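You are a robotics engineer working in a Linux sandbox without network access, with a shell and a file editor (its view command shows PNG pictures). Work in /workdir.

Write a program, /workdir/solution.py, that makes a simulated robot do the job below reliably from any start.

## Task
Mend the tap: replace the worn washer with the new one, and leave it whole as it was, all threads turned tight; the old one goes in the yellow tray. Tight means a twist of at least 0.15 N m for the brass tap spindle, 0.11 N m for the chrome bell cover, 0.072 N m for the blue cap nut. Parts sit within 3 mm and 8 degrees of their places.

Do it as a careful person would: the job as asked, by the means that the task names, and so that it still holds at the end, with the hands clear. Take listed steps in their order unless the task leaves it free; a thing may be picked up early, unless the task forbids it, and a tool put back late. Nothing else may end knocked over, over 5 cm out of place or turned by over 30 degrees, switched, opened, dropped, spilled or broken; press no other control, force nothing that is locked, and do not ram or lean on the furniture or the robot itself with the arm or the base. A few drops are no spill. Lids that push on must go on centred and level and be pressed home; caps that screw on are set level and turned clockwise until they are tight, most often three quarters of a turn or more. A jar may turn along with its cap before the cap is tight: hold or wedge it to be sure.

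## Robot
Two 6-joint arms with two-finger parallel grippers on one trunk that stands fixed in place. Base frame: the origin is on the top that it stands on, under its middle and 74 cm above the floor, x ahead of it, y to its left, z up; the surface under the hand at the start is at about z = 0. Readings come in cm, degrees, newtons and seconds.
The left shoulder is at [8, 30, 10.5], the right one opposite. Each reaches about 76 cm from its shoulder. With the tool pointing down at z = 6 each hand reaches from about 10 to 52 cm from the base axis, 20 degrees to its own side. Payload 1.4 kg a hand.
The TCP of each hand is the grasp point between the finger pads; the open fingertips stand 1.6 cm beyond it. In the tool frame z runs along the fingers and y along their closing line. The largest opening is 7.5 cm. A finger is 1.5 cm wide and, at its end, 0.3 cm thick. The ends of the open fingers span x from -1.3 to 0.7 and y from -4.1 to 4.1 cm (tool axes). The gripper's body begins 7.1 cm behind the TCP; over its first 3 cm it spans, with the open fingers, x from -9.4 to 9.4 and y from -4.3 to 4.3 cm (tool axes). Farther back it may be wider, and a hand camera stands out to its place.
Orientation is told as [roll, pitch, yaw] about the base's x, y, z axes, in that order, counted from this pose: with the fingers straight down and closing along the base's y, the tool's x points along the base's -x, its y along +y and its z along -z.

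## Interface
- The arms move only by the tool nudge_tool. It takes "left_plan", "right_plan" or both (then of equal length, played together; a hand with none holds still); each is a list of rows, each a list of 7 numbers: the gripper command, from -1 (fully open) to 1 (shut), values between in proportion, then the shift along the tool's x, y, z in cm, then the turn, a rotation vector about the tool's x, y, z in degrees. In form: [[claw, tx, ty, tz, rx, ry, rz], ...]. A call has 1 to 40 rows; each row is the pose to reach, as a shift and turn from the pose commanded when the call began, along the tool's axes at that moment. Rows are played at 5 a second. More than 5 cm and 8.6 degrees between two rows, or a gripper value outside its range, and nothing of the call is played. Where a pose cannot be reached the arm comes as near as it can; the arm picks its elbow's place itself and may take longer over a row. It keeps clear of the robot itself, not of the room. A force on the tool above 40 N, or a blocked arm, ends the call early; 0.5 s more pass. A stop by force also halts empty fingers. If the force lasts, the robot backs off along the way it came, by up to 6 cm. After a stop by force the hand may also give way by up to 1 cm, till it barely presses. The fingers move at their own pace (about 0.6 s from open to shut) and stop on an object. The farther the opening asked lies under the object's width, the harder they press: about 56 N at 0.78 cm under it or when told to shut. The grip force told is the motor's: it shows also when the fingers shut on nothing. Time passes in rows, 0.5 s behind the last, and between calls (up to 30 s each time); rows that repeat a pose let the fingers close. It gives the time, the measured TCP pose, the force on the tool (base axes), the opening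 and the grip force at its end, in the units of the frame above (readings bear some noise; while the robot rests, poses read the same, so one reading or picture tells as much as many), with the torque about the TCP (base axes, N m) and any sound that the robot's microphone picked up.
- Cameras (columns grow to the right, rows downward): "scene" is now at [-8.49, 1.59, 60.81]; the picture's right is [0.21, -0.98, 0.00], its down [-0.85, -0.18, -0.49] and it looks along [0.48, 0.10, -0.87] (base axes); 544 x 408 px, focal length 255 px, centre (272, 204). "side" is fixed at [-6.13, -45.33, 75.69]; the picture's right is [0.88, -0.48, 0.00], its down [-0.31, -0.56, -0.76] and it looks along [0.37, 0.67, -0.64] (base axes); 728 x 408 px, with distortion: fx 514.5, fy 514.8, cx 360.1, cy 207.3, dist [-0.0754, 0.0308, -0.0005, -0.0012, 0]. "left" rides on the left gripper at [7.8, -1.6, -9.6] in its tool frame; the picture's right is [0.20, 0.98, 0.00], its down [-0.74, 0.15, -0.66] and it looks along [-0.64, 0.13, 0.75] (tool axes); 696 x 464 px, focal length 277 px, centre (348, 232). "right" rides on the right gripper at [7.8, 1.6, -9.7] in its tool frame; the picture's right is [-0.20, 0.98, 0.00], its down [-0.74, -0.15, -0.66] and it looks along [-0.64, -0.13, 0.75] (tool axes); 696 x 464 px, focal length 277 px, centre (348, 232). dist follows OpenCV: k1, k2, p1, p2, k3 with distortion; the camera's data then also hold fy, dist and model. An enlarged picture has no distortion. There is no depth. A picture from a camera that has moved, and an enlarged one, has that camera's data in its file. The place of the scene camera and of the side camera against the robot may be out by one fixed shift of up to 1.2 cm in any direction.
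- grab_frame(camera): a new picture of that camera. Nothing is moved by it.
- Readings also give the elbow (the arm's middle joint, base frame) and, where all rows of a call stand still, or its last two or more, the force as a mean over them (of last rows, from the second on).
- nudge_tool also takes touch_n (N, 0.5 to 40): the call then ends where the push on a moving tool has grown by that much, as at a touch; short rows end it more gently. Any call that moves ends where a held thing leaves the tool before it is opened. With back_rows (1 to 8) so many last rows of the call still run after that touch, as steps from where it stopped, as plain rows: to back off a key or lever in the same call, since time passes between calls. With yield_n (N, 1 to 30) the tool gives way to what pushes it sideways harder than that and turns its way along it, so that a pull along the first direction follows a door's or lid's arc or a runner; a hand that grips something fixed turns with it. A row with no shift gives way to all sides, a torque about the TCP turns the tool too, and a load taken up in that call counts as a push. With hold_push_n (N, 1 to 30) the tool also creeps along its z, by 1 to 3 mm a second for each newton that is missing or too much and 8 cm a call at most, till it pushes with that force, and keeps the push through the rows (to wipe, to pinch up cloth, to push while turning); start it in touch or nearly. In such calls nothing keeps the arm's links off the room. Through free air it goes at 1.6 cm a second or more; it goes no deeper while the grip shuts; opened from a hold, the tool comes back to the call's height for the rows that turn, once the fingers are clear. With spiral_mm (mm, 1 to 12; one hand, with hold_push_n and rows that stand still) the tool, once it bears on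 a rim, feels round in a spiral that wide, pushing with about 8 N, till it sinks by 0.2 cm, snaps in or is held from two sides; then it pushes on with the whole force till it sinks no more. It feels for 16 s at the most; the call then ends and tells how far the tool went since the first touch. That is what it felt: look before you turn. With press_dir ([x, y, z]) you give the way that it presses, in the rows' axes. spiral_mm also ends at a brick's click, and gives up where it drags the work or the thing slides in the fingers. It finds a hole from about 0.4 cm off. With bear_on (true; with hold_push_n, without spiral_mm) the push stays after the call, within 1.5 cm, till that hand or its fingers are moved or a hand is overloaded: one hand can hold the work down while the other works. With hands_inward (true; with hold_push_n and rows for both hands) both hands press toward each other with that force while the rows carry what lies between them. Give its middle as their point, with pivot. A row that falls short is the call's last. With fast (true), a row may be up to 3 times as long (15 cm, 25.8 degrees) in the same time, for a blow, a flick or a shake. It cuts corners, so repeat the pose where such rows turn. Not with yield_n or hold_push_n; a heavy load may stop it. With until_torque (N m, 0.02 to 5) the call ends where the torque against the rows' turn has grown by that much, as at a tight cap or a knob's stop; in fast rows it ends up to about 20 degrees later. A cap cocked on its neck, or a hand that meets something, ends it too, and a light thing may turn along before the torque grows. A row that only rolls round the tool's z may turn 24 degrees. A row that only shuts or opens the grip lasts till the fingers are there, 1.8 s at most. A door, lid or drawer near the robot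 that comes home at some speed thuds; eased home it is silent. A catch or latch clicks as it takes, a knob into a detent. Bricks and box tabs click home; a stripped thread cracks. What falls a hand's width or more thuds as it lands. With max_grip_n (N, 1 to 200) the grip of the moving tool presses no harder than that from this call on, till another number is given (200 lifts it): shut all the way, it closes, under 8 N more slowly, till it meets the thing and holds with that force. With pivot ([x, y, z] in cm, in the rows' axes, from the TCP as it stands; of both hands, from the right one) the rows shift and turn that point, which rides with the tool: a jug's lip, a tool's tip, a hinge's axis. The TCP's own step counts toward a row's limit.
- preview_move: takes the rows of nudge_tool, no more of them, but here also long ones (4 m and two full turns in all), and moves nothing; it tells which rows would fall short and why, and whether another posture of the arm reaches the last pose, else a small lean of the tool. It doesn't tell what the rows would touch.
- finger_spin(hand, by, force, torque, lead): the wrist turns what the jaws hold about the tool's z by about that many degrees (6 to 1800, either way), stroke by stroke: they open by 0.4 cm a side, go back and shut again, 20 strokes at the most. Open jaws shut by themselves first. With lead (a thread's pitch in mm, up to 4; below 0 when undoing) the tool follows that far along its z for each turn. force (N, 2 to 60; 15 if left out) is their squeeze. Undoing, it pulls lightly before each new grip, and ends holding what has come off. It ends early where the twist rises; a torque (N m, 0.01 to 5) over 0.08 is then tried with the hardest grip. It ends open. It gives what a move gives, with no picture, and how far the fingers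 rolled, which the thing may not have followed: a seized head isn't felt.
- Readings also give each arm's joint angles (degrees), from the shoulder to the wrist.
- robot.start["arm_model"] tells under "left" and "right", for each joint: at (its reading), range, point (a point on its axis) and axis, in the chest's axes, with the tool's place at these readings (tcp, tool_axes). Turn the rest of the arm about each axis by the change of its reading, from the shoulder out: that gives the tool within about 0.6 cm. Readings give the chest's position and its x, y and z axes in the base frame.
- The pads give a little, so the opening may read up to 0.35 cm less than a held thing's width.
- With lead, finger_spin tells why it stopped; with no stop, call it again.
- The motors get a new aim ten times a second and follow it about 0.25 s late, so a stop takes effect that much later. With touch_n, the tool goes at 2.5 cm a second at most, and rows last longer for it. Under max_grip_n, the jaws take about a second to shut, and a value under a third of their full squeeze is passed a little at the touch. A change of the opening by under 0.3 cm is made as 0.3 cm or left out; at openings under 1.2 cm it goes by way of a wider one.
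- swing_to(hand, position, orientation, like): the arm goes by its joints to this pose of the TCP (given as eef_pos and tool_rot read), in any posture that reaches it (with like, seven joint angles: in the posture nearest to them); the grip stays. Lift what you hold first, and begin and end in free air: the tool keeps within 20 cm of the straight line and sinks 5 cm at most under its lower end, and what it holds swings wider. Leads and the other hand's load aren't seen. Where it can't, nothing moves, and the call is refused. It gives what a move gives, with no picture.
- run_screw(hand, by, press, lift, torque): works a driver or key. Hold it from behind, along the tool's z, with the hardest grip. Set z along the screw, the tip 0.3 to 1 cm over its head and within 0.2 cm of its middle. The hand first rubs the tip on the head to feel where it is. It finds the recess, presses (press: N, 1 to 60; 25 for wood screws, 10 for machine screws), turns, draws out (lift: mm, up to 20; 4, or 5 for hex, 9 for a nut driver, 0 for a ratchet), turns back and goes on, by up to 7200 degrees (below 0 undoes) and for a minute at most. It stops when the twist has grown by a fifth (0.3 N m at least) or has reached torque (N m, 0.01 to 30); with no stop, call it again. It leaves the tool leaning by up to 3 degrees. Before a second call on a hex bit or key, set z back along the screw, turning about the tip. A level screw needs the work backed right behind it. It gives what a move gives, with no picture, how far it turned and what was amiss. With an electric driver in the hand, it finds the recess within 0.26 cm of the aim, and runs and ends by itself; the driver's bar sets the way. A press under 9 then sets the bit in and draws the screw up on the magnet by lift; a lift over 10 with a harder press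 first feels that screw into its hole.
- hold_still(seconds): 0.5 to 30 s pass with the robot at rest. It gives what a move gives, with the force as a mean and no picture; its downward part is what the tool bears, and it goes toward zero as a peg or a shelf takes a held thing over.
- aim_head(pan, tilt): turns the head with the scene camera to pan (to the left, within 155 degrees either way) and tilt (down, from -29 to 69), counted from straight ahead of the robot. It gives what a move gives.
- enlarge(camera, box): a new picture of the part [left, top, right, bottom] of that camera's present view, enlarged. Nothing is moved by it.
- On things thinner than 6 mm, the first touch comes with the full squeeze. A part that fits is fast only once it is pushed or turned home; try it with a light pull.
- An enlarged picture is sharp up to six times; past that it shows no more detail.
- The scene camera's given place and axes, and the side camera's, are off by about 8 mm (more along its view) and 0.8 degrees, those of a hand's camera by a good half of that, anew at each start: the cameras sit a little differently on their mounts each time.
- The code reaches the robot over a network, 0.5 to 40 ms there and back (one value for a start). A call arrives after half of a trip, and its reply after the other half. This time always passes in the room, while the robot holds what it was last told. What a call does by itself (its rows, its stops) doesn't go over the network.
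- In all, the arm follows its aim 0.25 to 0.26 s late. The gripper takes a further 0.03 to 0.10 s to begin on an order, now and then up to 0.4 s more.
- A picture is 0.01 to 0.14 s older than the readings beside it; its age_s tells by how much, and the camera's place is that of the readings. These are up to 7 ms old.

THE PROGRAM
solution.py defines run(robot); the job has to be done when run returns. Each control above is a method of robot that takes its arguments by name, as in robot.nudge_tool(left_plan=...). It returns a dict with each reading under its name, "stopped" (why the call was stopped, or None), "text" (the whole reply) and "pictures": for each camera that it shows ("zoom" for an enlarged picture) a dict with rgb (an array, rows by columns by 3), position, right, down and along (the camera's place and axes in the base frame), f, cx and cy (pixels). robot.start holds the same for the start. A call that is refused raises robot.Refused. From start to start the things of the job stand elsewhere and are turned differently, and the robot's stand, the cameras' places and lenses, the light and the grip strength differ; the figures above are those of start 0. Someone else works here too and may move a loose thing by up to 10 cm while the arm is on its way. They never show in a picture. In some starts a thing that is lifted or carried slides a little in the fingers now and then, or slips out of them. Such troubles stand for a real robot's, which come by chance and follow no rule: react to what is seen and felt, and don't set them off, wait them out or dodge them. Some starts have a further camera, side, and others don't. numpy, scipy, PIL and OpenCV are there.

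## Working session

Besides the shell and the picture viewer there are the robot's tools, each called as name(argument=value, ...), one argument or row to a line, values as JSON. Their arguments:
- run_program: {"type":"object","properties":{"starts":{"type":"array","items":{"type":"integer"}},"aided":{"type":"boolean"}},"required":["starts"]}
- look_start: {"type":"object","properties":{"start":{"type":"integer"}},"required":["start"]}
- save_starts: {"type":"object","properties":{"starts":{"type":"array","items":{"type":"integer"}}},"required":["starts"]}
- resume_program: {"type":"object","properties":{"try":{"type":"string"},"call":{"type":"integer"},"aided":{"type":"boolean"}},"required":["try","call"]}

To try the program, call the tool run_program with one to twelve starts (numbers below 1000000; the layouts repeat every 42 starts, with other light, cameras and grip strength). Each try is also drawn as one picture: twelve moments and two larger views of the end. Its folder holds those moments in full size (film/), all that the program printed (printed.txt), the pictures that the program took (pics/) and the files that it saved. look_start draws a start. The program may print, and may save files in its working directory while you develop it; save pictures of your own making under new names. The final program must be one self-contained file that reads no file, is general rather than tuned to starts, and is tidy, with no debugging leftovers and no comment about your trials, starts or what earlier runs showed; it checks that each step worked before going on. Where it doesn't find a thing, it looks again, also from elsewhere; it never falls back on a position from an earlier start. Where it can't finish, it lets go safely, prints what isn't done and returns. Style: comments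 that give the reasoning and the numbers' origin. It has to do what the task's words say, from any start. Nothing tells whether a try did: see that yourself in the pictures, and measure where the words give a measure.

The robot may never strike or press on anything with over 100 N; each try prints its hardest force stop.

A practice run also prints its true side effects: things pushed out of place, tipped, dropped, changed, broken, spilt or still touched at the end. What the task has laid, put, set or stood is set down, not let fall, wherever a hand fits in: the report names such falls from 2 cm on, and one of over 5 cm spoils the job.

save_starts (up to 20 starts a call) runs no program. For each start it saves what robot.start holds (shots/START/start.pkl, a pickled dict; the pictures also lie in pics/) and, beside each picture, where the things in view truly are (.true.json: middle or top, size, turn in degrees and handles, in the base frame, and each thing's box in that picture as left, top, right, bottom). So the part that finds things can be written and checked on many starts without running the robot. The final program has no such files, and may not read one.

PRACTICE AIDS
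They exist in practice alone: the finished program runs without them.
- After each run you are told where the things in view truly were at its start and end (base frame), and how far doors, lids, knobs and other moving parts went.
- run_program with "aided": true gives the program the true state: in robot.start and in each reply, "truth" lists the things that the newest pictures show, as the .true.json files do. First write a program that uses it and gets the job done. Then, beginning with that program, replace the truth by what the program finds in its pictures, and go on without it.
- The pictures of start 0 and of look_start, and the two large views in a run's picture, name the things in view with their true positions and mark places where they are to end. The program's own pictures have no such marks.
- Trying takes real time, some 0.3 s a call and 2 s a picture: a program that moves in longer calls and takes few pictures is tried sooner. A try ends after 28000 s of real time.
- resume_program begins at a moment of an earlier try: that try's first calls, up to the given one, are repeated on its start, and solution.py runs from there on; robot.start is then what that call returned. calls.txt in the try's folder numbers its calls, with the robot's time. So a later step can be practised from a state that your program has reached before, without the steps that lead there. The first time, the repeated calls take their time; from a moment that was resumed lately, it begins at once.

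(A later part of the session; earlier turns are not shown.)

```bash
cd /workdir; wc -l src/*.py; tail -40 runs/039_start72/out.txt
```

```text
  130 src/a_geometry.py
  154 src/b_shapes.py
  266 src/c_vision.py
  177 src/d_arm.py
  408 src/e_world.py
  534 src/f_job.py
  100 src/z_debug.py
 1769 total
 481.2 MARK 0 fit the spindle 
 485.8 tap  q 0.75 [-0.02  0.09 -0.02 -0.38 -0.01  0.03]
 485.8 on tap spindle q 0.16 [-0.01  0.19 -0.06 -4.23  0.02 -0.78]
 485.8 suspects spindle scene [(array([32.9 , 12.46]), 13.2), (array([33.5 ,  3.66]), 10.5), (array([27.3 ,  2.46]), 7.6), (array([35.7 , -4.54]), 7.0), (array([29.3 , -6.34]), 5.2)]
 485.8 find spindle q 0.72 [ 1.63 -0.1  -0.03 -1.29  1.44  3.35]
 496.6 loose spindle q 0.64 [ -0.02   0.01   0.04  -0.27   0.25 -11.91]
 505.9 closed spindle 0.0
 505.9 MARK 1 mishap the fingers missed the spindle
 509.2 MARK 2 mishap the hand did not get to its place
 514.2 loose spindle q 0.56 [ 0.03  0.   -0.02 -0.07 -0.16 -0.05]
 524.1 closed spindle 0.0
 524.1 MARK 3 mishap the fingers missed the spindle
 527.4 MARK 4 mishap the hand did not get to its place
 533.0 loose spindle q 0.68 [ -0.     0.    -0.    -0.04   0.02 -11.99]
 542.8 closed spindle 0.0
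 542.8 MARK 5 mishap the fingers missed the spindle
 546.1 MARK 6 mishap the hand did not get to its place
 550.7 loose spindle q 0.57 [ 0.    0.   -0.    0.13  0.03 12.  ]
 560.5 closed spindle 0.0
 560.5 MARK 7 mishap the fingers missed the spindle
 563.9 MARK 8 mishap the hand did not get to its place
 563.9 GAVE UP the hand did not get to its place
 569.9 cpu 18.73
```

```bash
cd /workdir; cat src/a_geometry.py src/b_shapes.py src/d_arm.py
```

```text
"""Mends the tap with the left arm: cap nut, handle, bell and spindle come off and wait on the
table, the worn washer goes into the yellow tray, and all is put together again round the new one.

The readings are degrees out, and the parts fit within a millimetre or two. So the arm is first
calibrated against the tap, and every fine move is steered by a picture of the hand camera that shows
both the part and the place where it goes. Units: cm, degrees, N and N m. Poses are 4 x 4 matrices.
"""
from dataclasses import dataclass

import cv2
import numpy as np
from scipy.optimize import least_squares
from scipy.spatial import cKDTree


class Mishap(Exception):
    """A step went wrong; it may be tried again."""


class TapMoved(Mishap):
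    """The tap has to be found anew."""


class GiveUp(Exception):
    """The job cannot be finished."""


# ---------------------------------------------------------------------------------------- geometry

Z = np.array([0.0, 0.0, 1.0])
DOWN = np.diag([-1.0, 1.0, -1.0])  # the tool's axes at roll = pitch = yaw = 0


def unit(v):
    return v / np.maximum(np.linalg.norm(v, axis=-1, keepdims=True), 1e-12)


def wrap(angle, period=360.0):
    return (angle + period / 2) % period - period / 2


def ramp(x, zero, one):
    return np.clip((x - zero) / (one - zero), 0, 1)


def rot(v):
    return cv2.Rodrigues(np.radians(np.asarray(v, float)))[0]


def rotvec(R):
    v = 0.5 * np.array([R[2, 1] - R[1, 2], R[0, 2] - R[2, 0], R[1, 0] - R[0, 1]])
    return unit(v) * np.degrees(np.arctan2(np.linalg.norm(v), 0.5 * (np.trace(R) - 1)))


def from_axes(axes):
    """The rotation nearest to three axes, which come rounded."""
    u, _, vt = np.linalg.svd(np.array(axes, float).T)
    return u @ vt


def heading(yaw):
    return rot(yaw * Z)[:, 0]


def frame(p=(0, 0, 0), R=np.eye(3)):
    T = np.eye(4)
    T[:3, :3], T[:3, 3] = R, p
    return T


def upright(p=(0, 0, 0), yaw=0.0):
    return frame(p, rot(yaw * Z))


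def inverse(T):
    return frame(-T[:3, :3].T @ T[:3, 3], T[:3, :3].T)


def apply(T, points):
    return np.asarray(points, float) @ T[:3, :3].T + T[:3, 3]


def raised(T, by):
    return frame(by * Z) @ T


def turned(T, centre, by):
    """T turned about the plumb line through centre."""
    return upright(centre, by) @ frame(-centre) @ T


def gap(A, B):
    """Shift and turn that take pose B to pose A, in base axes."""
    return np.r_[A[:3, 3] - B[:3, 3], rotvec(A[:3, :3] @ B[:3, :3].T)]


def plus(T, d):
    return frame(T[:3, 3] + d[:3], rot(d[3:]) @ T[:3, :3])


def yaw_of(T):
    return np.degrees(np.arctan2(-T[0, 1], T[1, 1]))


def tilt_of(T):
    return np.degrees(np.arccos(np.clip(T[2, 2], -1, 1)))


def slope_of(T):
    """The yaw toward which the axis tilts."""
    return np.degrees(np.arctan2(T[1, 2], T[0, 2]))


def tipped(T, centre, by, toward):
    """T tipped about centre, its top going toward that yaw."""
    return frame(centre, rot(by * heading(toward + 90))) @ frame(-centre) @ T


def lies(T):
    return 45 < tilt_of(T) < 150


def inverted(T):
    return tilt_of(T) >= 150


def grid(xs, ys, zs):
    return np.stack(np.meshgrid(xs, ys, zs), axis=-1)


# ------------------------------------------------------------------------------------------ shapes
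# A solid is a stack of rings of corners: an array of rings x corners x 3.

def lathe(*profile, sides=40, turn=0.0):
    a = np.radians(turn + np.arange(sides) * 360.0 / sides)
    return np.array([np.c_[r * np.cos(a), r * np.sin(a), np.full(sides, z)] for r, z in profile])


def loft(*rings):
    """Stack of rectangles, each (x0, x1, y0, y1, z)."""
    return np.array([[[x0, y0, z], [x1, y0, z], [x1, y1, z], [x0, y1, z]] for x0, x1, y0, y1, z in rings], float)


def block(x0, x1, y0, y1, z0, z1):
    return loft((x0, x1, y0, y1, z0), (x0, x1, y0, y1, z1))


def slab(x0, x1, y0, y1, z0, z1, r):
    """Block with its edges rounded by r."""
    a = np.radians(np.add.outer([180, 270, 0, 90], [0, 30, 60, 90]))
    x, y = np.array([[x0 + r, x1 - r, x1 - r, x0 + r], [y0 + r, y0 + r, y1 - r, y1 - r]])[:, :, None]
    return np.array([np.c_[(x + s * np.cos(a)).ravel(), (y + s * np.sin(a)).ravel(), np.full(16, z)]
                     for s, z in ((0.4 * r, z0), (r, z0 + 0.6 * r), (r, z1 - 0.6 * r), (0.4 * r, z1))])


def level(solid, yaw, z):
    """The solid with its axis laid level, pointing to yaw, at height z."""
    return apply(frame(z * Z, rot(yaw * Z) @ rot([0, 90, 0])), solid)


def spout(radius, z, straight, bend):
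    ring = lathe((radius, 0), sides=24)[0] @ rot([90, 0, 0]).T
    curve = [apply(frame([0, -straight, z - bend], rot([a, 0, 0])), ring + bend * Z) for a in np.linspace(0, 80, 7)]
    return np.array([ring + [0, -1.5, z]] + curve)


def line(colour, r, z, **options):
    return colour, lathe((r, z - 0.001), (r, z + 0.001), **options), 'line'


class Shape:
    """Edges and convex hulls of a thing made of pieces (colour, solid, kind).

    Kinds: 'round' shows its outline only, 'sharp' its creases too; a 'line' is a rim drawn on another piece.
    """

    def __init__(self, *pieces):
        rows, self.hulls = [], []
        for colour, V, kind in pieces:
            after = np.roll(V, -1, axis=1)
            side = unit(np.cross(after[1:] - V[:-1], V[1:] - after[:-1]))
            middle = V.mean(1, keepdims=True)
            up = unit(np.cross(V - middle, after - middle).sum(1, keepdims=True)).repeat(V.shape[1], axis=1)
            faces = np.concatenate([-up[:1], side, up[-1:]])
            tags = [COLOURS.index(colour), kind == 'line', kind != 'round']
            for edges in ((V, after, faces[:-1], faces[1:]), (V[:-1], V[1:], np.roll(side, 1, axis=1), side)):
                edges = np.concatenate(edges, axis=2).reshape(-1, 12)
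                rows.append(np.c_[edges, np.tile(tags, (len(edges), 1))])
            for k in range(0 if kind == 'line' else len(V) - 1):
                normals, corners = np.vstack([side[k], -up[k, 0], up[k + 1, 0]]), V[k:k + 2].reshape(-1, 3)
                centre = corners.mean(0)
                self.hulls.append((normals, (corners @ normals.T).max(0), centre,
                                   np.linalg.norm(corners - centre, axis=1).max()))
        e = np.vstack(rows)
        self.a, self.b, self.n1, self.n2 = e[:, 0:3], e[:, 3:6], e[:, 6:9], e[:, 9:12]
        self.colour, self.line = e[:, 12].astype(int), e[:, 13] > 0
        self.crease = (e[:, 14] > 0) & ((self.n1 * self.n2).sum(1) < 0.85)
        self.height, self.size = self.a[:, 2].max(), np.ptp(self.a, axis=0).max()
        self.middle = self.height / 2 * Z
        wire = np.vstack([self.a + t * (self.b - self.a) for t in np.linspace(0, 1, 40)])
        self.cloud = wire[np.unique(np.round(wire / 0.4), axis=0, return_index=True)[1]]

    def hides(self, eye, points):
        """Which points have this thing between them and the eye (all in its own frame)."""
        length = np.linalg.norm(eye - points, axis=1)
        ray = (eye - points) / length[:, None]
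        hidden = np.zeros(len(points), bool)
        for normals, bounds, centre, radius in self.hulls:
            near = np.flatnonzero(~hidden & (np.linalg.norm(np.cross(centre - points, ray), axis=1) < radius))
            rate, room = ray[near] @ normals.T, bounds - 0.004 - points[near] @ normals.T
            t = room / np.where(np.abs(rate) < 1e-9, 1e-9, rate)
            enter = np.where(rate < 0, t, 0).max(1, initial=0)
            leave = np.minimum(np.where(rate >= 0, t, np.inf).min(1, initial=np.inf), length[near])
            hidden[near] = leave > np.maximum(enter, 0.04)  # a point on the surface doesn't hide itself
        return hidden

    def edges(self, eye, spacing):
        """Points on the outline and the facing creases, spacing radians apart as seen from the eye."""
        front1, front2 = ((n * (eye - self.a)).sum(1) > 0 for n in (self.n1, self.n2))
        shown = np.flatnonzero((front1 != front2) | (front1 & front2 & self.crease))
        lengths = np.linalg.norm(unit(self.a[shown] - eye) - unit(self.b[shown] - eye), axis=1) / spacing
        ends = np.cumsum(lengths)
        marks = np.arange(0.5, lengths.sum())
        k = np.searchsorted(ends, marks)
        i, t = shown[k], 1 - (ends[k] - marks) / lengths[k]
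        self.last = i, t  #D
        along = self.b[i] - self.a[i]
        outline = (front1 != front2)[i] & ~self.line[i]
        return self.a[i] + along * t[:, None], unit(along), self.n1[i] + self.n2[i], outline, self.colour[i]


COLOURS = ['green', 'brass', 'blue', 'red', 'dark', 'chrome', 'paper']

# The things' sizes, measured by fitting these models to close-up pictures. Each stands on its origin,
# with z along its axis; the holder's origin is on the table under the tap's axis, the spout toward -y.
HOLDER = Shape(
    ('green', slab(-6.98, 6.98, -5.99, 6.47, 0.22, 1.35, 0.19), 'round'),
    ('green', slab(-2.98, 2.98, 5.31, 6.27, 0.5, 6.58, 0.19), 'round'),
    ('brass', lathe((1.16, 2.82), (1.62, 3.43), (1.95, 5.72)), 'round'),
    ('brass', lathe((2.15, 5.72), (2.15, 6.17), (2.10, 6.22)), 'round'),
    ('brass', lathe((1.77, 6.1), (1.77, 6.89), (1.69, 7.1)), 'round'),
    line('brass', 1.69, 7.1), line('brass', 1.18, 7.1),
    ('brass', spout(0.82, 4.21, 4.15, 1.94), 'round'),
    ('brass', level(lathe((1.03, 1.5), (1.03, 4.87), sides=24), 90, 4.21), 'round'),
    ('brass', level(lathe((2.08, 4.87), (2.08, 5.31), sides=6), 90, 4.21), 'round'))
CAP = Shape(
    ('blue', lathe((0.77, 0), (0.77, 0.25)), 'round'),
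    ('blue', lathe((1.01, 0.25), (1.01, 1.08), (0.93, 1.23), (0.86, 1.38), (0.65, 1.52), (0.5, 1.63), (0.1, 1.8)), 'round'))
HANDLE = Shape(
    ('chrome', lathe((1.05, 0), (1.14, 0.09), (1.14, 1.11), (1.05, 1.2)), 'round'),
    line('chrome', 0.54, 1.2, sides=4, turn=45),
    *[('chrome', level(lathe((0.43, 0.9), (0.38, 1.80), (0.55, 2.22), (0.55, 2.59), (0.31, 2.9), sides=16),
                       yaw, 0.6), 'round') for yaw in (0, 90, 180, 270)])
BELL = Shape(
    ('chrome', lathe((2.21, 0), (2.22, 2.34), (1.41, 4.30), (1.08, 4.7)), 'round'),
    line('chrome', 2.22, 2.34), line('chrome', 1.08, 4.7), line('chrome', 0.66, 4.7))
SPINDLE = Shape(
    ('brass', lathe((0.85, 0), (0.85, 0.64)), 'sharp'),
    ('brass', lathe((1.386, 0.64), (1.386, 2.08), sides=6, turn=30), 'sharp'),
    ('brass', lathe((0.89, 2.08), (0.89, 3.48), (0.56, 3.78), (0.56, 5.68)), 'round'),
    ('brass', lathe((0.22, 6.69), (0.22, 7.52), (0.16, 7.6), sides=24), 'round'))
# The spindle's square is kept apart, as the hexagon doesn't tell its turn.
SQUARE = Shape(('brass', lathe((0.502, 5.68), (0.502, 6.58), (0.35, 6.69), sides=4, turn=45), 'sharp'))
# The washers' polished stems mirror what is round them, as chrome does.
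STEM = ('chrome', lathe((0.35, 0.43), (0.35, 3.25), (0.23, 3.39), sides=24), 'round'), line('chrome', 0.23, 3.39)
NEW = Shape(('red', lathe((0.962, 0), (0.962, 0.43)), 'sharp'), *STEM)
WORN = Shape(('dark', lathe((0.94, 0), (0.94, 0.43)), 'round'), *STEM)
# The leaflet leans back from the middle of its foot; the green is its drawing of the plate from above.
EASEL = frame(R=rot([0, 30, 0]))
LEAFLET = Shape(('paper', apply(EASEL, loft(*[(0, 0.3, -21, 21, z) for z in np.linspace(0, 30.2, 12)])), 'round'),
                ('green', apply(EASEL, block(-0.05, 0, -19.3, -11.4, 2.05, 11.0)), 'round'))

# A finger in tool axes, its pad at y = 0: (x0, x1, thickness, z) from the root to the tip.
FINGER = [(-4.6, 1.2, 3.6, -7.0), (-3.3, 0.75, 1.62, -3.6), (-2.85, 0.71, 1.11, -2.4), (-2.26, 0.64, 0.73, -1.2),
          (-1.73, 0.66, 0.51, 0.0), (-0.55, 0.68, 0.25, 1.3), (-0.33, 0.54, 0.17, 1.4)]
FINGERS = [Shape(('dark', loft(*[(x0, x1, min(0, side * t), max(0, side * t), z) for x0, x1, t, z in FINGER]), 'round'))
           for side in (1, -1)]
PALM = Shape(('dark', block(-4, 2.2, -5, 5, -9, -7), 'round'))
ROOTS = Shape(('dark', block(-6, 1.6, -9, 9, -7.5, -3.3), 'round'))  # masks all but the fingers' ends
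LINK = Shape(('dark', lathe((4.2, -3.5), (4.2, 3.5), sides=8), 'round'))  # a stretch of the arm
# The gripper's plate, its motor, the wrist, and the camera on its bracket, for keeping clear of things.
BODY = np.vstack([grid(np.linspace(x0, x1, 11), np.linspace(y0, y1, 7), zs).reshape(-1, 3) for x0, x1, y0, y1, zs in (
    (-6, 1, -4.6, 4.6, [-5.2]), (-9.5, 4, -4.6, 4.6, [-7, -9]), (-3.5, 3.5, -3.5, 3.5, [-12]),
    (-6, 6, -6, 6, [-16, -21]), (4, 9.5, -3.5, 1, [-7.8, -11]))])
# --------------------------------------------------------------------------------------------- arm

PAD = np.array([0.1, 0.0, 1.1])  # where things are gripped, in tool axes: just short of the fingertips


def hand_at(point, yaw, lean):
    """The tool's pose with the pads at point and the fingers leaning from the plumb line toward yaw."""
    R = rot(yaw * Z) @ rot([0, -lean, 0]) @ DOWN
    return frame(point - R @ PAD, R)


def between(start, end, step, turn):
    """Poses that lead from start to end, at most step cm and turn degrees apart."""
    d = gap(end, start)
    n = 1 + int(max(np.linalg.norm(d[:3]) / step, np.linalg.norm(d[3:]) / turn))
    return [plus(start, d * k / n) for k in range(1, n + 1)]


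class Chain:
    """The arm's six joints, from the model that the robot gives."""

    def __init__(self, model, chest):
        self.used = [j for j, (low, high) in enumerate(model['range']) if high > low]
        self.zero, self.limits, points, axes = (np.array(model[key], float)[self.used]
                                                for key in ('at', 'range', 'point', 'axis'))
        self.points, self.axes = points + chest, unit(axes)
        self.home = frame(np.add(model['tcp'], chest), from_axes(model['tool_axes']))

    def forward(self, q):
        """The tool's pose, and a point on each joint's axis and its direction."""
        T, points, axes = np.eye(4), [], []
        for axis, point, angle in zip(self.axes, self.points, q - self.zero):
            points.append(apply(T, point))
            axes.append(T[:3, :3] @ axis)
            T = T @ frame(point, rot(axis * angle)) @ frame(-point)
        return T @ self.home, np.array(points), np.array(axes)

    def tool(self, q):
        return self.forward(q)[0]

    def inverse(self, T, q):
        for _ in range(40):
            now, points, axes = self.forward(q)
            error = gap(T, now)
            if np.abs(error).max() < 1e-4:
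                return q
            J = np.c_[np.radians(np.cross(axes, now[:3, 3] - points)), axes].T
            step = np.linalg.solve(J.T @ J + 1e-5 * np.eye(6), J.T @ error)
            q = q + step * min(1.0, 20 / np.abs(step).max())
        return None


class Arm:
    """The left arm. It takes and gives true poses: those of the joints' readings plus their offsets."""

    def __init__(self, robot):
        self.robot, self.reply = robot, robot.start
        self.chain = Chain(robot.start['arm_model']['left'], np.array(robot.start['chest position']))
        self.base = self.chain.points[0] * [1, 1, 0]
        self.offsets, self.sent, self.opening = np.zeros(6), self.read(), self.width()

    def read(self):
        roll, pitch, yaw = self.reply['left_tool_rot']
        return frame(self.reply['left_eef_pos'], rot([0, 0, yaw]) @ rot([0, pitch, 0]) @ rot([roll, 0, 0]) @ DOWN)

    def width(self):
        return self.reply['left_grip_width']

    def twist(self):
        """Torque against a clockwise turn."""
        return self.reply['left_moment'][2]

    def joints(self, told):
        q = np.array(self.reply['left_joint angles'])[self.chain.used]
        exact = self.chain.inverse(told, q)
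        return q if exact is None else exact

    def corrected(self, told):
        return self.chain.tool(self.joints(told) + self.offsets)

    def pose(self):
        return self.corrected(self.read())

    def aim(self):
        return self.corrected(self.sent)

    def bearing(self, point):
        return np.degrees(np.arctan2(*(point - self.base)[1::-1]))

    def radius(self, point):
        return np.linalg.norm((point - self.base)[..., :2], axis=-1)

    def solve(self, T, margin=2.0):
        """The readings for pose T with the elbow up, or None if a joint gets within margin of its stop."""
        q = self.chain.inverse(T, np.array([-self.bearing(T[:3, 3]), 15, 80, 65, 90, 0]))
        low, high = self.chain.limits.T + self.offsets
        return q - self.offsets if q is not None and np.all((q > low + margin) & (q < high - margin)) else None

    def reaches(self, *poses):
        return all(self.solve(T) is not None for T in poses)

    def reachable(self, T, margin=2.0):
        """T, tipped outward about the pads as far as the wrist needs: it can't point down when high up."""
        for extra in range(60):
            leaning = tipped(T, apply(T, PAD), -extra, self.bearing(apply(T, -15 * Z)))
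            if self.solve(leaning, margin) is not None:
                return leaning
        raise Mishap('a place is out of reach')

    def sweep(self, start, end):
        """Poses on the joints' straight way between two: it leads round the base, and unwinds the wrist."""
        first, last = self.solve(start), self.solve(end)
        count = 2 + int(np.abs(last - first).max() / 13)
        return [self.chain.tool(q + self.offsets) for q in np.linspace(first, last, count)]

    def play(self, poses, opening=None, **options):
        """One row for each pose. Tells whether the torque stop has ended it; any other stop is a mishap."""
        openings = np.broadcast_to(self.opening if opening is None else opening, len(poses))
        rows = []
        for T, width in zip(poses, openings):
            order = self.chain.tool(self.solve(self.reachable(T, 0.3), 0.0))
            step = inverse(self.sent) @ order
            rows.append([float(v) for v in (1 - width / 3.75, *step[:3, 3], *rotvec(step[:3, :3]))])
        try:
            self.reply = self.robot.nudge_tool(left_plan=rows, **options)
        except self.robot.Refused as refusal:
            raise Mishap(f'a move was refused: {refusal}')
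        self.sent, self.opening, stopped = order, float(openings[-1]), self.reply['stopped']
        trace(self, order, len(rows))  #D
        astray = np.linalg.norm(gap(self.read(), order)[:3]) > 2.0  # the softness gives 1 cm at most
        if stopped or 'short' in self.reply['text']:  # the robot's aim is then where the hand has got to
            self.trim()
        if (stopped or astray) and 'torque' not in (stopped or ''):
            raise Mishap(stopped or 'the hand did not get to its place')
        return bool(stopped)

    def move(self, *goals, step=3.5, opening=None):
        poses = [self.aim()]
        for goal in goals:
            poses += between(poses[-1], goal, step, 7.0)
        poses = poses[1:] + poses[-1:]
        for k in range(0, len(poses), 40):
            self.play(poses[k:k + 40], opening)

    def grip(self, opening, **options):
        self.play([self.aim()] * 2, opening, **options)

    def trim(self):
        """Counts further moves from where the hand is. In free air that cancels its sag."""
        self.sent = self.read()

    def settle(self, goal, tries=2, step=3.5):
        """Goes to goal in free air. Corrections come from above, as a move of 1 mm sticks in the joints."""
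        self.move(goal, step=step)
        for _ in range(tries):
            if np.abs(gap(goal, self.pose())[:3]).max() < 0.05:
                break
            self.trim()
            self.play([raised(goal, 0.3), goal, goal])

    def rise(self, by, step=0.4):
        """Aims so much above the hand's present height, and tells how far the hand went."""
        before, aim = self.pose()[2, 3], self.aim()
        self.move(raised(aim, before + by - aim[2, 3]), step=step)
        return self.pose()[2, 3] - before

    def hand(self, tool, width):
        """(shape, pose) of the fingers and the palm."""
        return [(FINGERS[0], tool @ frame([0, width / 2, 0])), (FINGERS[1], tool @ frame([0, -width / 2, 0])),
                (PALM, tool)]

    def links(self):
        """Rough (shape, pose) of the arm, for what it hides from the scene camera."""
        tool, points, _ = self.chain.forward(self.joints(self.read()) + self.offsets)
        ends = [self.base, *points[1:4], apply(tool, -4 * Z)]
        return [(LINK, frame(a + t * (b - a))) for a, b in zip(ends, ends[1:]) for t in np.linspace(0, 1, 5)]
```

```bash
cd /workdir; cat src/c_vision.py
```

```text
# ------------------------------------------------------------------------------------------ vision

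def camera_pose(picture):
    return frame(picture['position'], from_axes([picture[key] for key in ('right', 'down', 'along')]))


def chroma(rgb):
    """Red against green, green against blue, and brightness, as logarithms."""
    logs = np.log(rgb + 8.0)
    return logs[..., 0] - logs[..., 1], logs[..., 1] - logs[..., 2], logs[..., 1]


def likeness(rgb, colour):
    """From 0 to 1. Each ramp runs from near the beige table's value (0.08, 0.2, 5.2) to the colour's."""
    rg, gb, bright = chroma(rgb)
    if colour == 'green':
        return ramp(rg, -0.02, -0.14) * ramp(gb, -0.12, 0.03)
    if colour in ('brass', 'yellow'):
        return ramp(gb, 0.42, 0.75) * ramp(rg, 0.95, 0.7)
    if colour == 'blue':
        return ramp(gb, -0.05, -0.25)
    if colour == 'red':
        return ramp(rg, 0.65, 0.95) * ramp(gb, 0.9, 0.6)
    if colour == 'dark':
        return ramp(bright, 5.2, 4.4) * ramp(np.abs(rg - 0.05), 0.3, 0.15) * ramp(gb, 0.4, 0.2)
    if colour == 'paper':
        return ramp(bright, 4.9, 5.35) * ramp(np.abs(rg - 0.04), 0.15, 0.08) * ramp(gb, 0.27, 0.14)
    if colour == 'table':
        return ramp(np.abs(rg - 0.09), 0.1, 0.05) * ramp(np.abs(gb - 0.23), 0.14, 0.08) * ramp(np.abs(bright - 4.85), 0.6, 0.5)
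    if colour == 'grey':
        return ramp(np.abs(rg - 0.05), 0.1, 0.06) * ramp(np.abs(gb - 0.08), 0.16, 0.1) * ramp(np.abs(bright - 4.7), 0.45, 0.3)
    return np.ones_like(rg)  # chrome mirrors anything


class View:
    """A picture with its camera's pose, and the (shape, pose) pairs that may stand in its way."""

    def __init__(self, picture, gains=1.0, pose=None, screens=()):
        self.picture, self.screens = picture, list(screens)
        self.gains = gains  #D
        self.pose = camera_pose(picture) if pose is None else pose
        self.f, self.centre = picture['f'], np.array([picture['cx'], picture['cy']]) - 0.5
        self.rgb = cv2.GaussianBlur((np.asarray(picture['rgb']) * gains).astype(np.float32), (0, 0), 0.7)
        self.size = np.array(self.rgb.shape[1::-1])

    def project(self, points):
        local = apply(inverse(self.pose), points)
        return local[..., :2] / np.maximum(local[..., 2:], 1e-3) * self.f + self.centre

    def holds(self, uv):
        return np.all((uv > 2) & (uv < self.size - 3), axis=-1)

    def shows(self, points, others=()):
        shown = self.holds(self.project(points))
        for shape, T in self.screens + list(others):
            back = inverse(T)
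            shown[shown] = ~shape.hides(apply(back, self.pose[:3, 3]), apply(back, points[shown]))
        return shown

    def colours(self, uv):
        uv = np.clip(uv, -1, self.size).astype(np.float32)
        return cv2.remap(self.rgb, uv[..., 0], uv[..., 1], cv2.INTER_LINEAR, borderMode=cv2.BORDER_REPLICATE)

    def box(self, point, half):
        """The part of the picture that shows half cm round a point; six times is the sharpest."""
        share = np.clip(2 * half * self.f / max(apply(inverse(self.pose), point)[2], 1.0) / self.size[1], 1 / 6, 1)
        corner = np.clip(self.project(point) - self.size * share / 2, 0, self.size * (1 - share))
        return [int(v) for v in (*corner, *(corner + self.size * share))]

    def from_above(self, centre, half, z, cell, others=()):
        """Map of the level z, true to scale: its points, their colours, and which of them show."""
        steps = np.arange(-half, half, cell)
        points = grid(centre[0] + steps, centre[1] + steps, [z])[:, :, 0]
        return points, self.colours(self.project(points)), self.shows(points, others)

    def balance(self, centre, half):
        """Gains that give the table round centre its usual beige, whatever the light and the camera."""
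        _, rgb, shown = self.from_above(centre, half, 0, 0.5)
        rg, gb, bright = chroma(rgb)
        table = shown & (np.abs(rg - 0.08) < 0.12) & (np.abs(gb - 0.21) < 0.09) & (bright > 4.6)
        return np.array([188, 173, 140]) / np.median(rgb[table], axis=0) if table.sum() > 100 else np.ones(3)


def summits(score, apart, count):
    """Indices of the highest local peaks, best first."""
    peaks = np.argwhere((score == cv2.dilate(score, np.ones((apart, apart)))) & (score > 0))
    return [tuple(p) for p in peaks[np.argsort(-score[tuple(peaks.T)])[:count]]]


def find_oblongs(view, colour, size, centre, half):
    """Flat oblongs of that colour on the table: (score, pose), best first. A whole one scores about 1."""
    cell = 0.4
    points, rgb, shown = view.from_above(centre, half, 1.0, cell)
    votes = ((2 * likeness(rgb, colour) - 1) * shown).astype(np.float32)
    reach = int((np.hypot(*size) / 2 + 3) / cell)
    steps = cell * np.arange(-reach, reach + 1)
    yaws, scores = np.arange(0, 180, 5), []
    for yaw in yaws:
        outside = (np.abs(grid(steps, steps, [0])[:, :, 0] @ rot(yaw * Z))[..., :2] - np.divide(size, 2)).max(-1)
        # The colour inside counts for it, and so does its lack in a 2 cm border.
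        kernel = (outside < 0) * 0.7 / (outside < 0).sum()
        border = (outside > 0.5) & (outside < 2.5)
        kernel = (kernel - border * 0.3 / border.sum()).astype(np.float32)
        scores.append(cv2.filter2D(votes, -1, kernel, borderType=cv2.BORDER_CONSTANT))
    best, which = np.max(scores, axis=0), np.argmax(scores, axis=0)
    return [(best[p], upright(points[p] - Z, yaws[which[p]])) for p in summits(best, 21, 2)]


def oddities(view, centre, half, others):
    """Map of what stands out from its ground: its points, their colours, the ground's, and by how much."""
    points, rgb, shown = view.from_above(centre, half, 1.5, 0.2, others)  # just above the tap's plate
    soft = 15 * np.sqrt(np.minimum(rgb, 280))
    ground = cv2.medianBlur(soft.astype(np.uint8), 45)  # 9 cm, more than the longest part
    shown = cv2.erode(shown.astype(np.uint8), np.ones((5, 5)))
    return points, rgb, (ground / 15.0) ** 2, np.linalg.norm(soft - ground, axis=2) * shown


class Samples:
    """The edge points that a view shows of a group of (shape, place in the group) at pose T."""

    def __init__(self, view, group, T, others, step=4):
        eye, placed, columns = view.pose[:3, 3], [(shape, T @ place) for shape, place in group], []
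        for shape, W in placed:
            points, along, outward, outline, colour = shape.edges(apply(inverse(W), eye), step / view.f)
            columns.append(np.c_[apply(W, points), along @ W[:3, :3].T, outward @ W[:3, :3].T, outline, colour])
            columns[-1] = np.c_[columns[-1], shape.last[0], shape.last[1], np.full(len(points), len(columns) - 1)]  #D
        c = np.vstack(columns)
        c = c[view.shows(c[:, :3], placed + list(others))]
        self.ident = c[:, 11:14]  #D
        uv = view.project(c[:, :3])
        tangent, outward = (view.project(c[:, :3] + 0.01 * c[:, k:k + 3]) - uv for k in (3, 6))
        normal = unit(np.c_[tangent[:, 1], -tangent[:, 0]])
        self.normal = normal * np.where((outward * normal).sum(1, keepdims=True) < 0, -1, 1)
        self.view, self.local = view, apply(inverse(T), c[:, :3])
        self.outline, self.colour = c[:, 9] > 0, c[:, 10].astype(int)

    def strength(self, uv, reach):
        """Along each normal: how strong an edge is there, and how well its inside has the right colour."""
        width = 1 if reach < 10 else 2
        s = np.arange(-reach - 3 * width, reach + 3 * width + 1)
        rgb = self.view.colours(uv[:, None] + s[None, :, None] * self.normal[:, None])
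        k = np.arange(3 * width, 3 * width + 2 * reach + 1)

        def both_sides(values, n):
            sums = np.cumsum(np.concatenate([0 * values[:, :1], values], axis=1), axis=1)
            return (sums[:, k] - sums[:, k - n]) / n, (sums[:, k + n + 1] - sums[:, k + 1]) / n
        step = np.linalg.norm(np.subtract(*both_sides(np.sqrt(rgb + 10.0), width)), axis=2)
        step = step / (step + 1.2)  # saturates, so that a glint doesn't outweigh a true edge
        like = np.ones(rgb.shape[:2], np.float32)
        for colour in np.unique(self.colour):
            like[self.colour == colour] = likeness(rgb[self.colour == colour], COLOURS[colour])
        inside, outside = both_sides(like, 3 * width)
        return step * np.where(self.outline[:, None], 0.1 + 0.5 * inside + 0.9 * np.maximum(inside - outside, 0),
                               0.1 + 0.4 * np.minimum(inside, outside))

    def match(self, T, reach):
        """Gives each point the likeliest edge within reach pixels as its target."""
        uv = self.view.project(apply(T, self.local))
        score, s = self.strength(uv, reach), np.arange(-reach + 1, reach)
        peak = (score[:, 1:-1] >= score[:, :-2]) & (score[:, 1:-1] >= score[:, 2:])
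        n, k = np.arange(len(uv)), np.argmax(peak * score[:, 1:-1] * np.exp(-0.5 * (s / (0.8 * reach)) ** 2), axis=1)
        low, top, high = score[n, k], score[n, k + 1], score[n, k + 2]
        offset = s[k] + np.clip(0.5 * (high - low) / np.maximum(2 * top - low - high, 1e-6), -0.5, 0.5)
        self.target = uv + offset[:, None] * self.normal
        self.weight = peak[n, k] * np.maximum(top - 0.1, 0) ** 2 * self.view.holds(self.target)

    def contrast(self, T, span):
        """How well even faint edges are met, from 0 to 1, at the best shift of up to span pixels."""
        steps = np.arange(-span, span + 1)
        uv = self.view.project(apply(T, self.local)) + grid(steps, steps, [0])[..., :2].reshape(-1, 1, 2)
        inside, outside = (np.sqrt(self.view.colours(uv + side * self.normal) + 10) for side in (-1.2, 1.2))
        step = np.linalg.norm(inside - outside, axis=2)
        return (step / (step + 0.5)).mean(1).max()

    def error(self, T):
        return ((self.view.project(apply(T, self.local)) - self.target) * self.normal).sum(-1)

    def shifts(self, T, span, count):
        """The likeliest shifts of the whole outline in the picture, up to span pixels."""
        pad, uv = span + 5, self.view.project(apply(T, self.local))
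        total = np.zeros((2 * span + 1, 2 * span + 1), np.float32)

        def padded(image, blur):
            return np.pad(cv2.GaussianBlur(image.astype(np.float32), (0, 0), blur), pad, 'edge')

        def window(image, at):
            u, v = np.round(at).astype(int) + pad
            return image[v - span:v + span + 1, u - span:u + span + 1]
        for colour in np.unique(self.colour[self.outline]):
            mine = np.flatnonzero(self.outline & (self.colour == colour))
            if COLOURS[colour] == 'chrome':  # only the edges' direction can be relied on
                down, right = np.gradient(padded(np.sqrt(self.view.rgb.mean(2)), 1.0))
                for at, n in zip(uv[mine], self.normal[mine]):
                    a, b = window(right, at), window(down, at)
                    total += 0.5 * (a * n[0] + b * n[1]) ** 2 / (a * a + b * b + 0.01) / np.sqrt(len(mine))
            else:
                like = padded(likeness(self.view.rgb, COLOURS[colour]), 2.0)
                for at, n in zip(uv[mine], self.normal[mine]):
                    total += (window(like, at - 3 * n) - window(like, at + 3 * n)) / np.sqrt(len(mine))
        total = cv2.GaussianBlur(total, (0, 0), 1.0)
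        return [np.array(p[::-1]) - span for p in summits(total - 0.5 * total.max(), 9, count)]


class Guess:
    """A group of shapes thought to be at a pose, give or take sigma: shifts along and turns about the
    axes of the frame `about`. Fitting moves it by x; quality is the share of its edges that are seen."""

    def __init__(self, group, pose, about, sigma, others=()):
        self.group, self.first, self.about, self.others = group, pose, about, others
        self.sigma, self.x, self.quality = np.asarray(sigma, float), np.zeros(6), 0.0

    @property
    def pose(self):
        return self.moved(self.x)

    def moved(self, x):
        return self.about @ frame(x[:3], rot(x[3:])) @ inverse(self.about) @ self.first

    def fit(self, views, reaches=(8, 5, 3, 3)):
        """Draws the edges to those of the pictures, with less and less regard for far ones."""
        self.quality = 0.0
        for reach in reaches:
            sets = [s for s in (Samples(v, self.group, self.pose, self.others) for v in views) if len(s.local) > 5]
            if not sets:
                return self
            for s in sets:
                s.match(self.pose, reach)
            x0, weight = self.x, np.concatenate([s.weight for s in sets])
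            e0, *nudged = (np.concatenate([s.error(T) for s in sets])
                           for T in map(self.moved, x0 + 0.01 * np.eye(7, 6, -1)))
            J = (np.array(nudged) - e0).T / 0.01
            for scale in np.geomspace(0.6 * reach, 0.2 * reach, 6):
                e = e0 + J @ (self.x - x0)
                w = weight / (1 + (e / scale) ** 2) ** 2 / (2 * scale) ** 2
                self.x = self.x - np.linalg.solve(J.T @ (J * w[:, None]) + np.diag(self.sigma ** -2),
                                                  J.T @ (w * e) + self.x / self.sigma ** 2)
        self.quality = np.mean((np.abs(e0 + J @ (self.x - x0)) < 1.6) & (weight > 0.01))
        return self

    def search(self, views, span, count=3):
        """Like fit, from the likeliest places up to span pixels off in the first view."""
        samples = Samples(views[0], self.group, self.first, self.others)
        if len(samples.local) < 6:
            return self

        def spot(x):
            return views[0].project(apply(self.moved(x), samples.local.mean(0)))
        home, tries = spot(np.zeros(6)), []
        J = np.stack([(spot(d) - home) / 0.01 for d in 0.01 * np.eye(6)], axis=1) * self.sigma
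        for shift in samples.shifts(self.first, span, count) or [np.zeros(2)]:
            self.x = np.zeros(6)
            for _ in range(2):
                self.x = self.x + self.sigma * (np.linalg.pinv(J) @ (home + shift - spot(self.x)))
            tries.append((self.fit(views[:1], (16, 12, 8, 5, 3)).quality, self.x))
        self.x = max(tries, key=lambda t: t[0])[1]
        return self.fit(views)


def best(guesses):
    return max(guesses, key=lambda g: g.quality)


def alone(shape):
    return [(shape, np.eye(4))]
```

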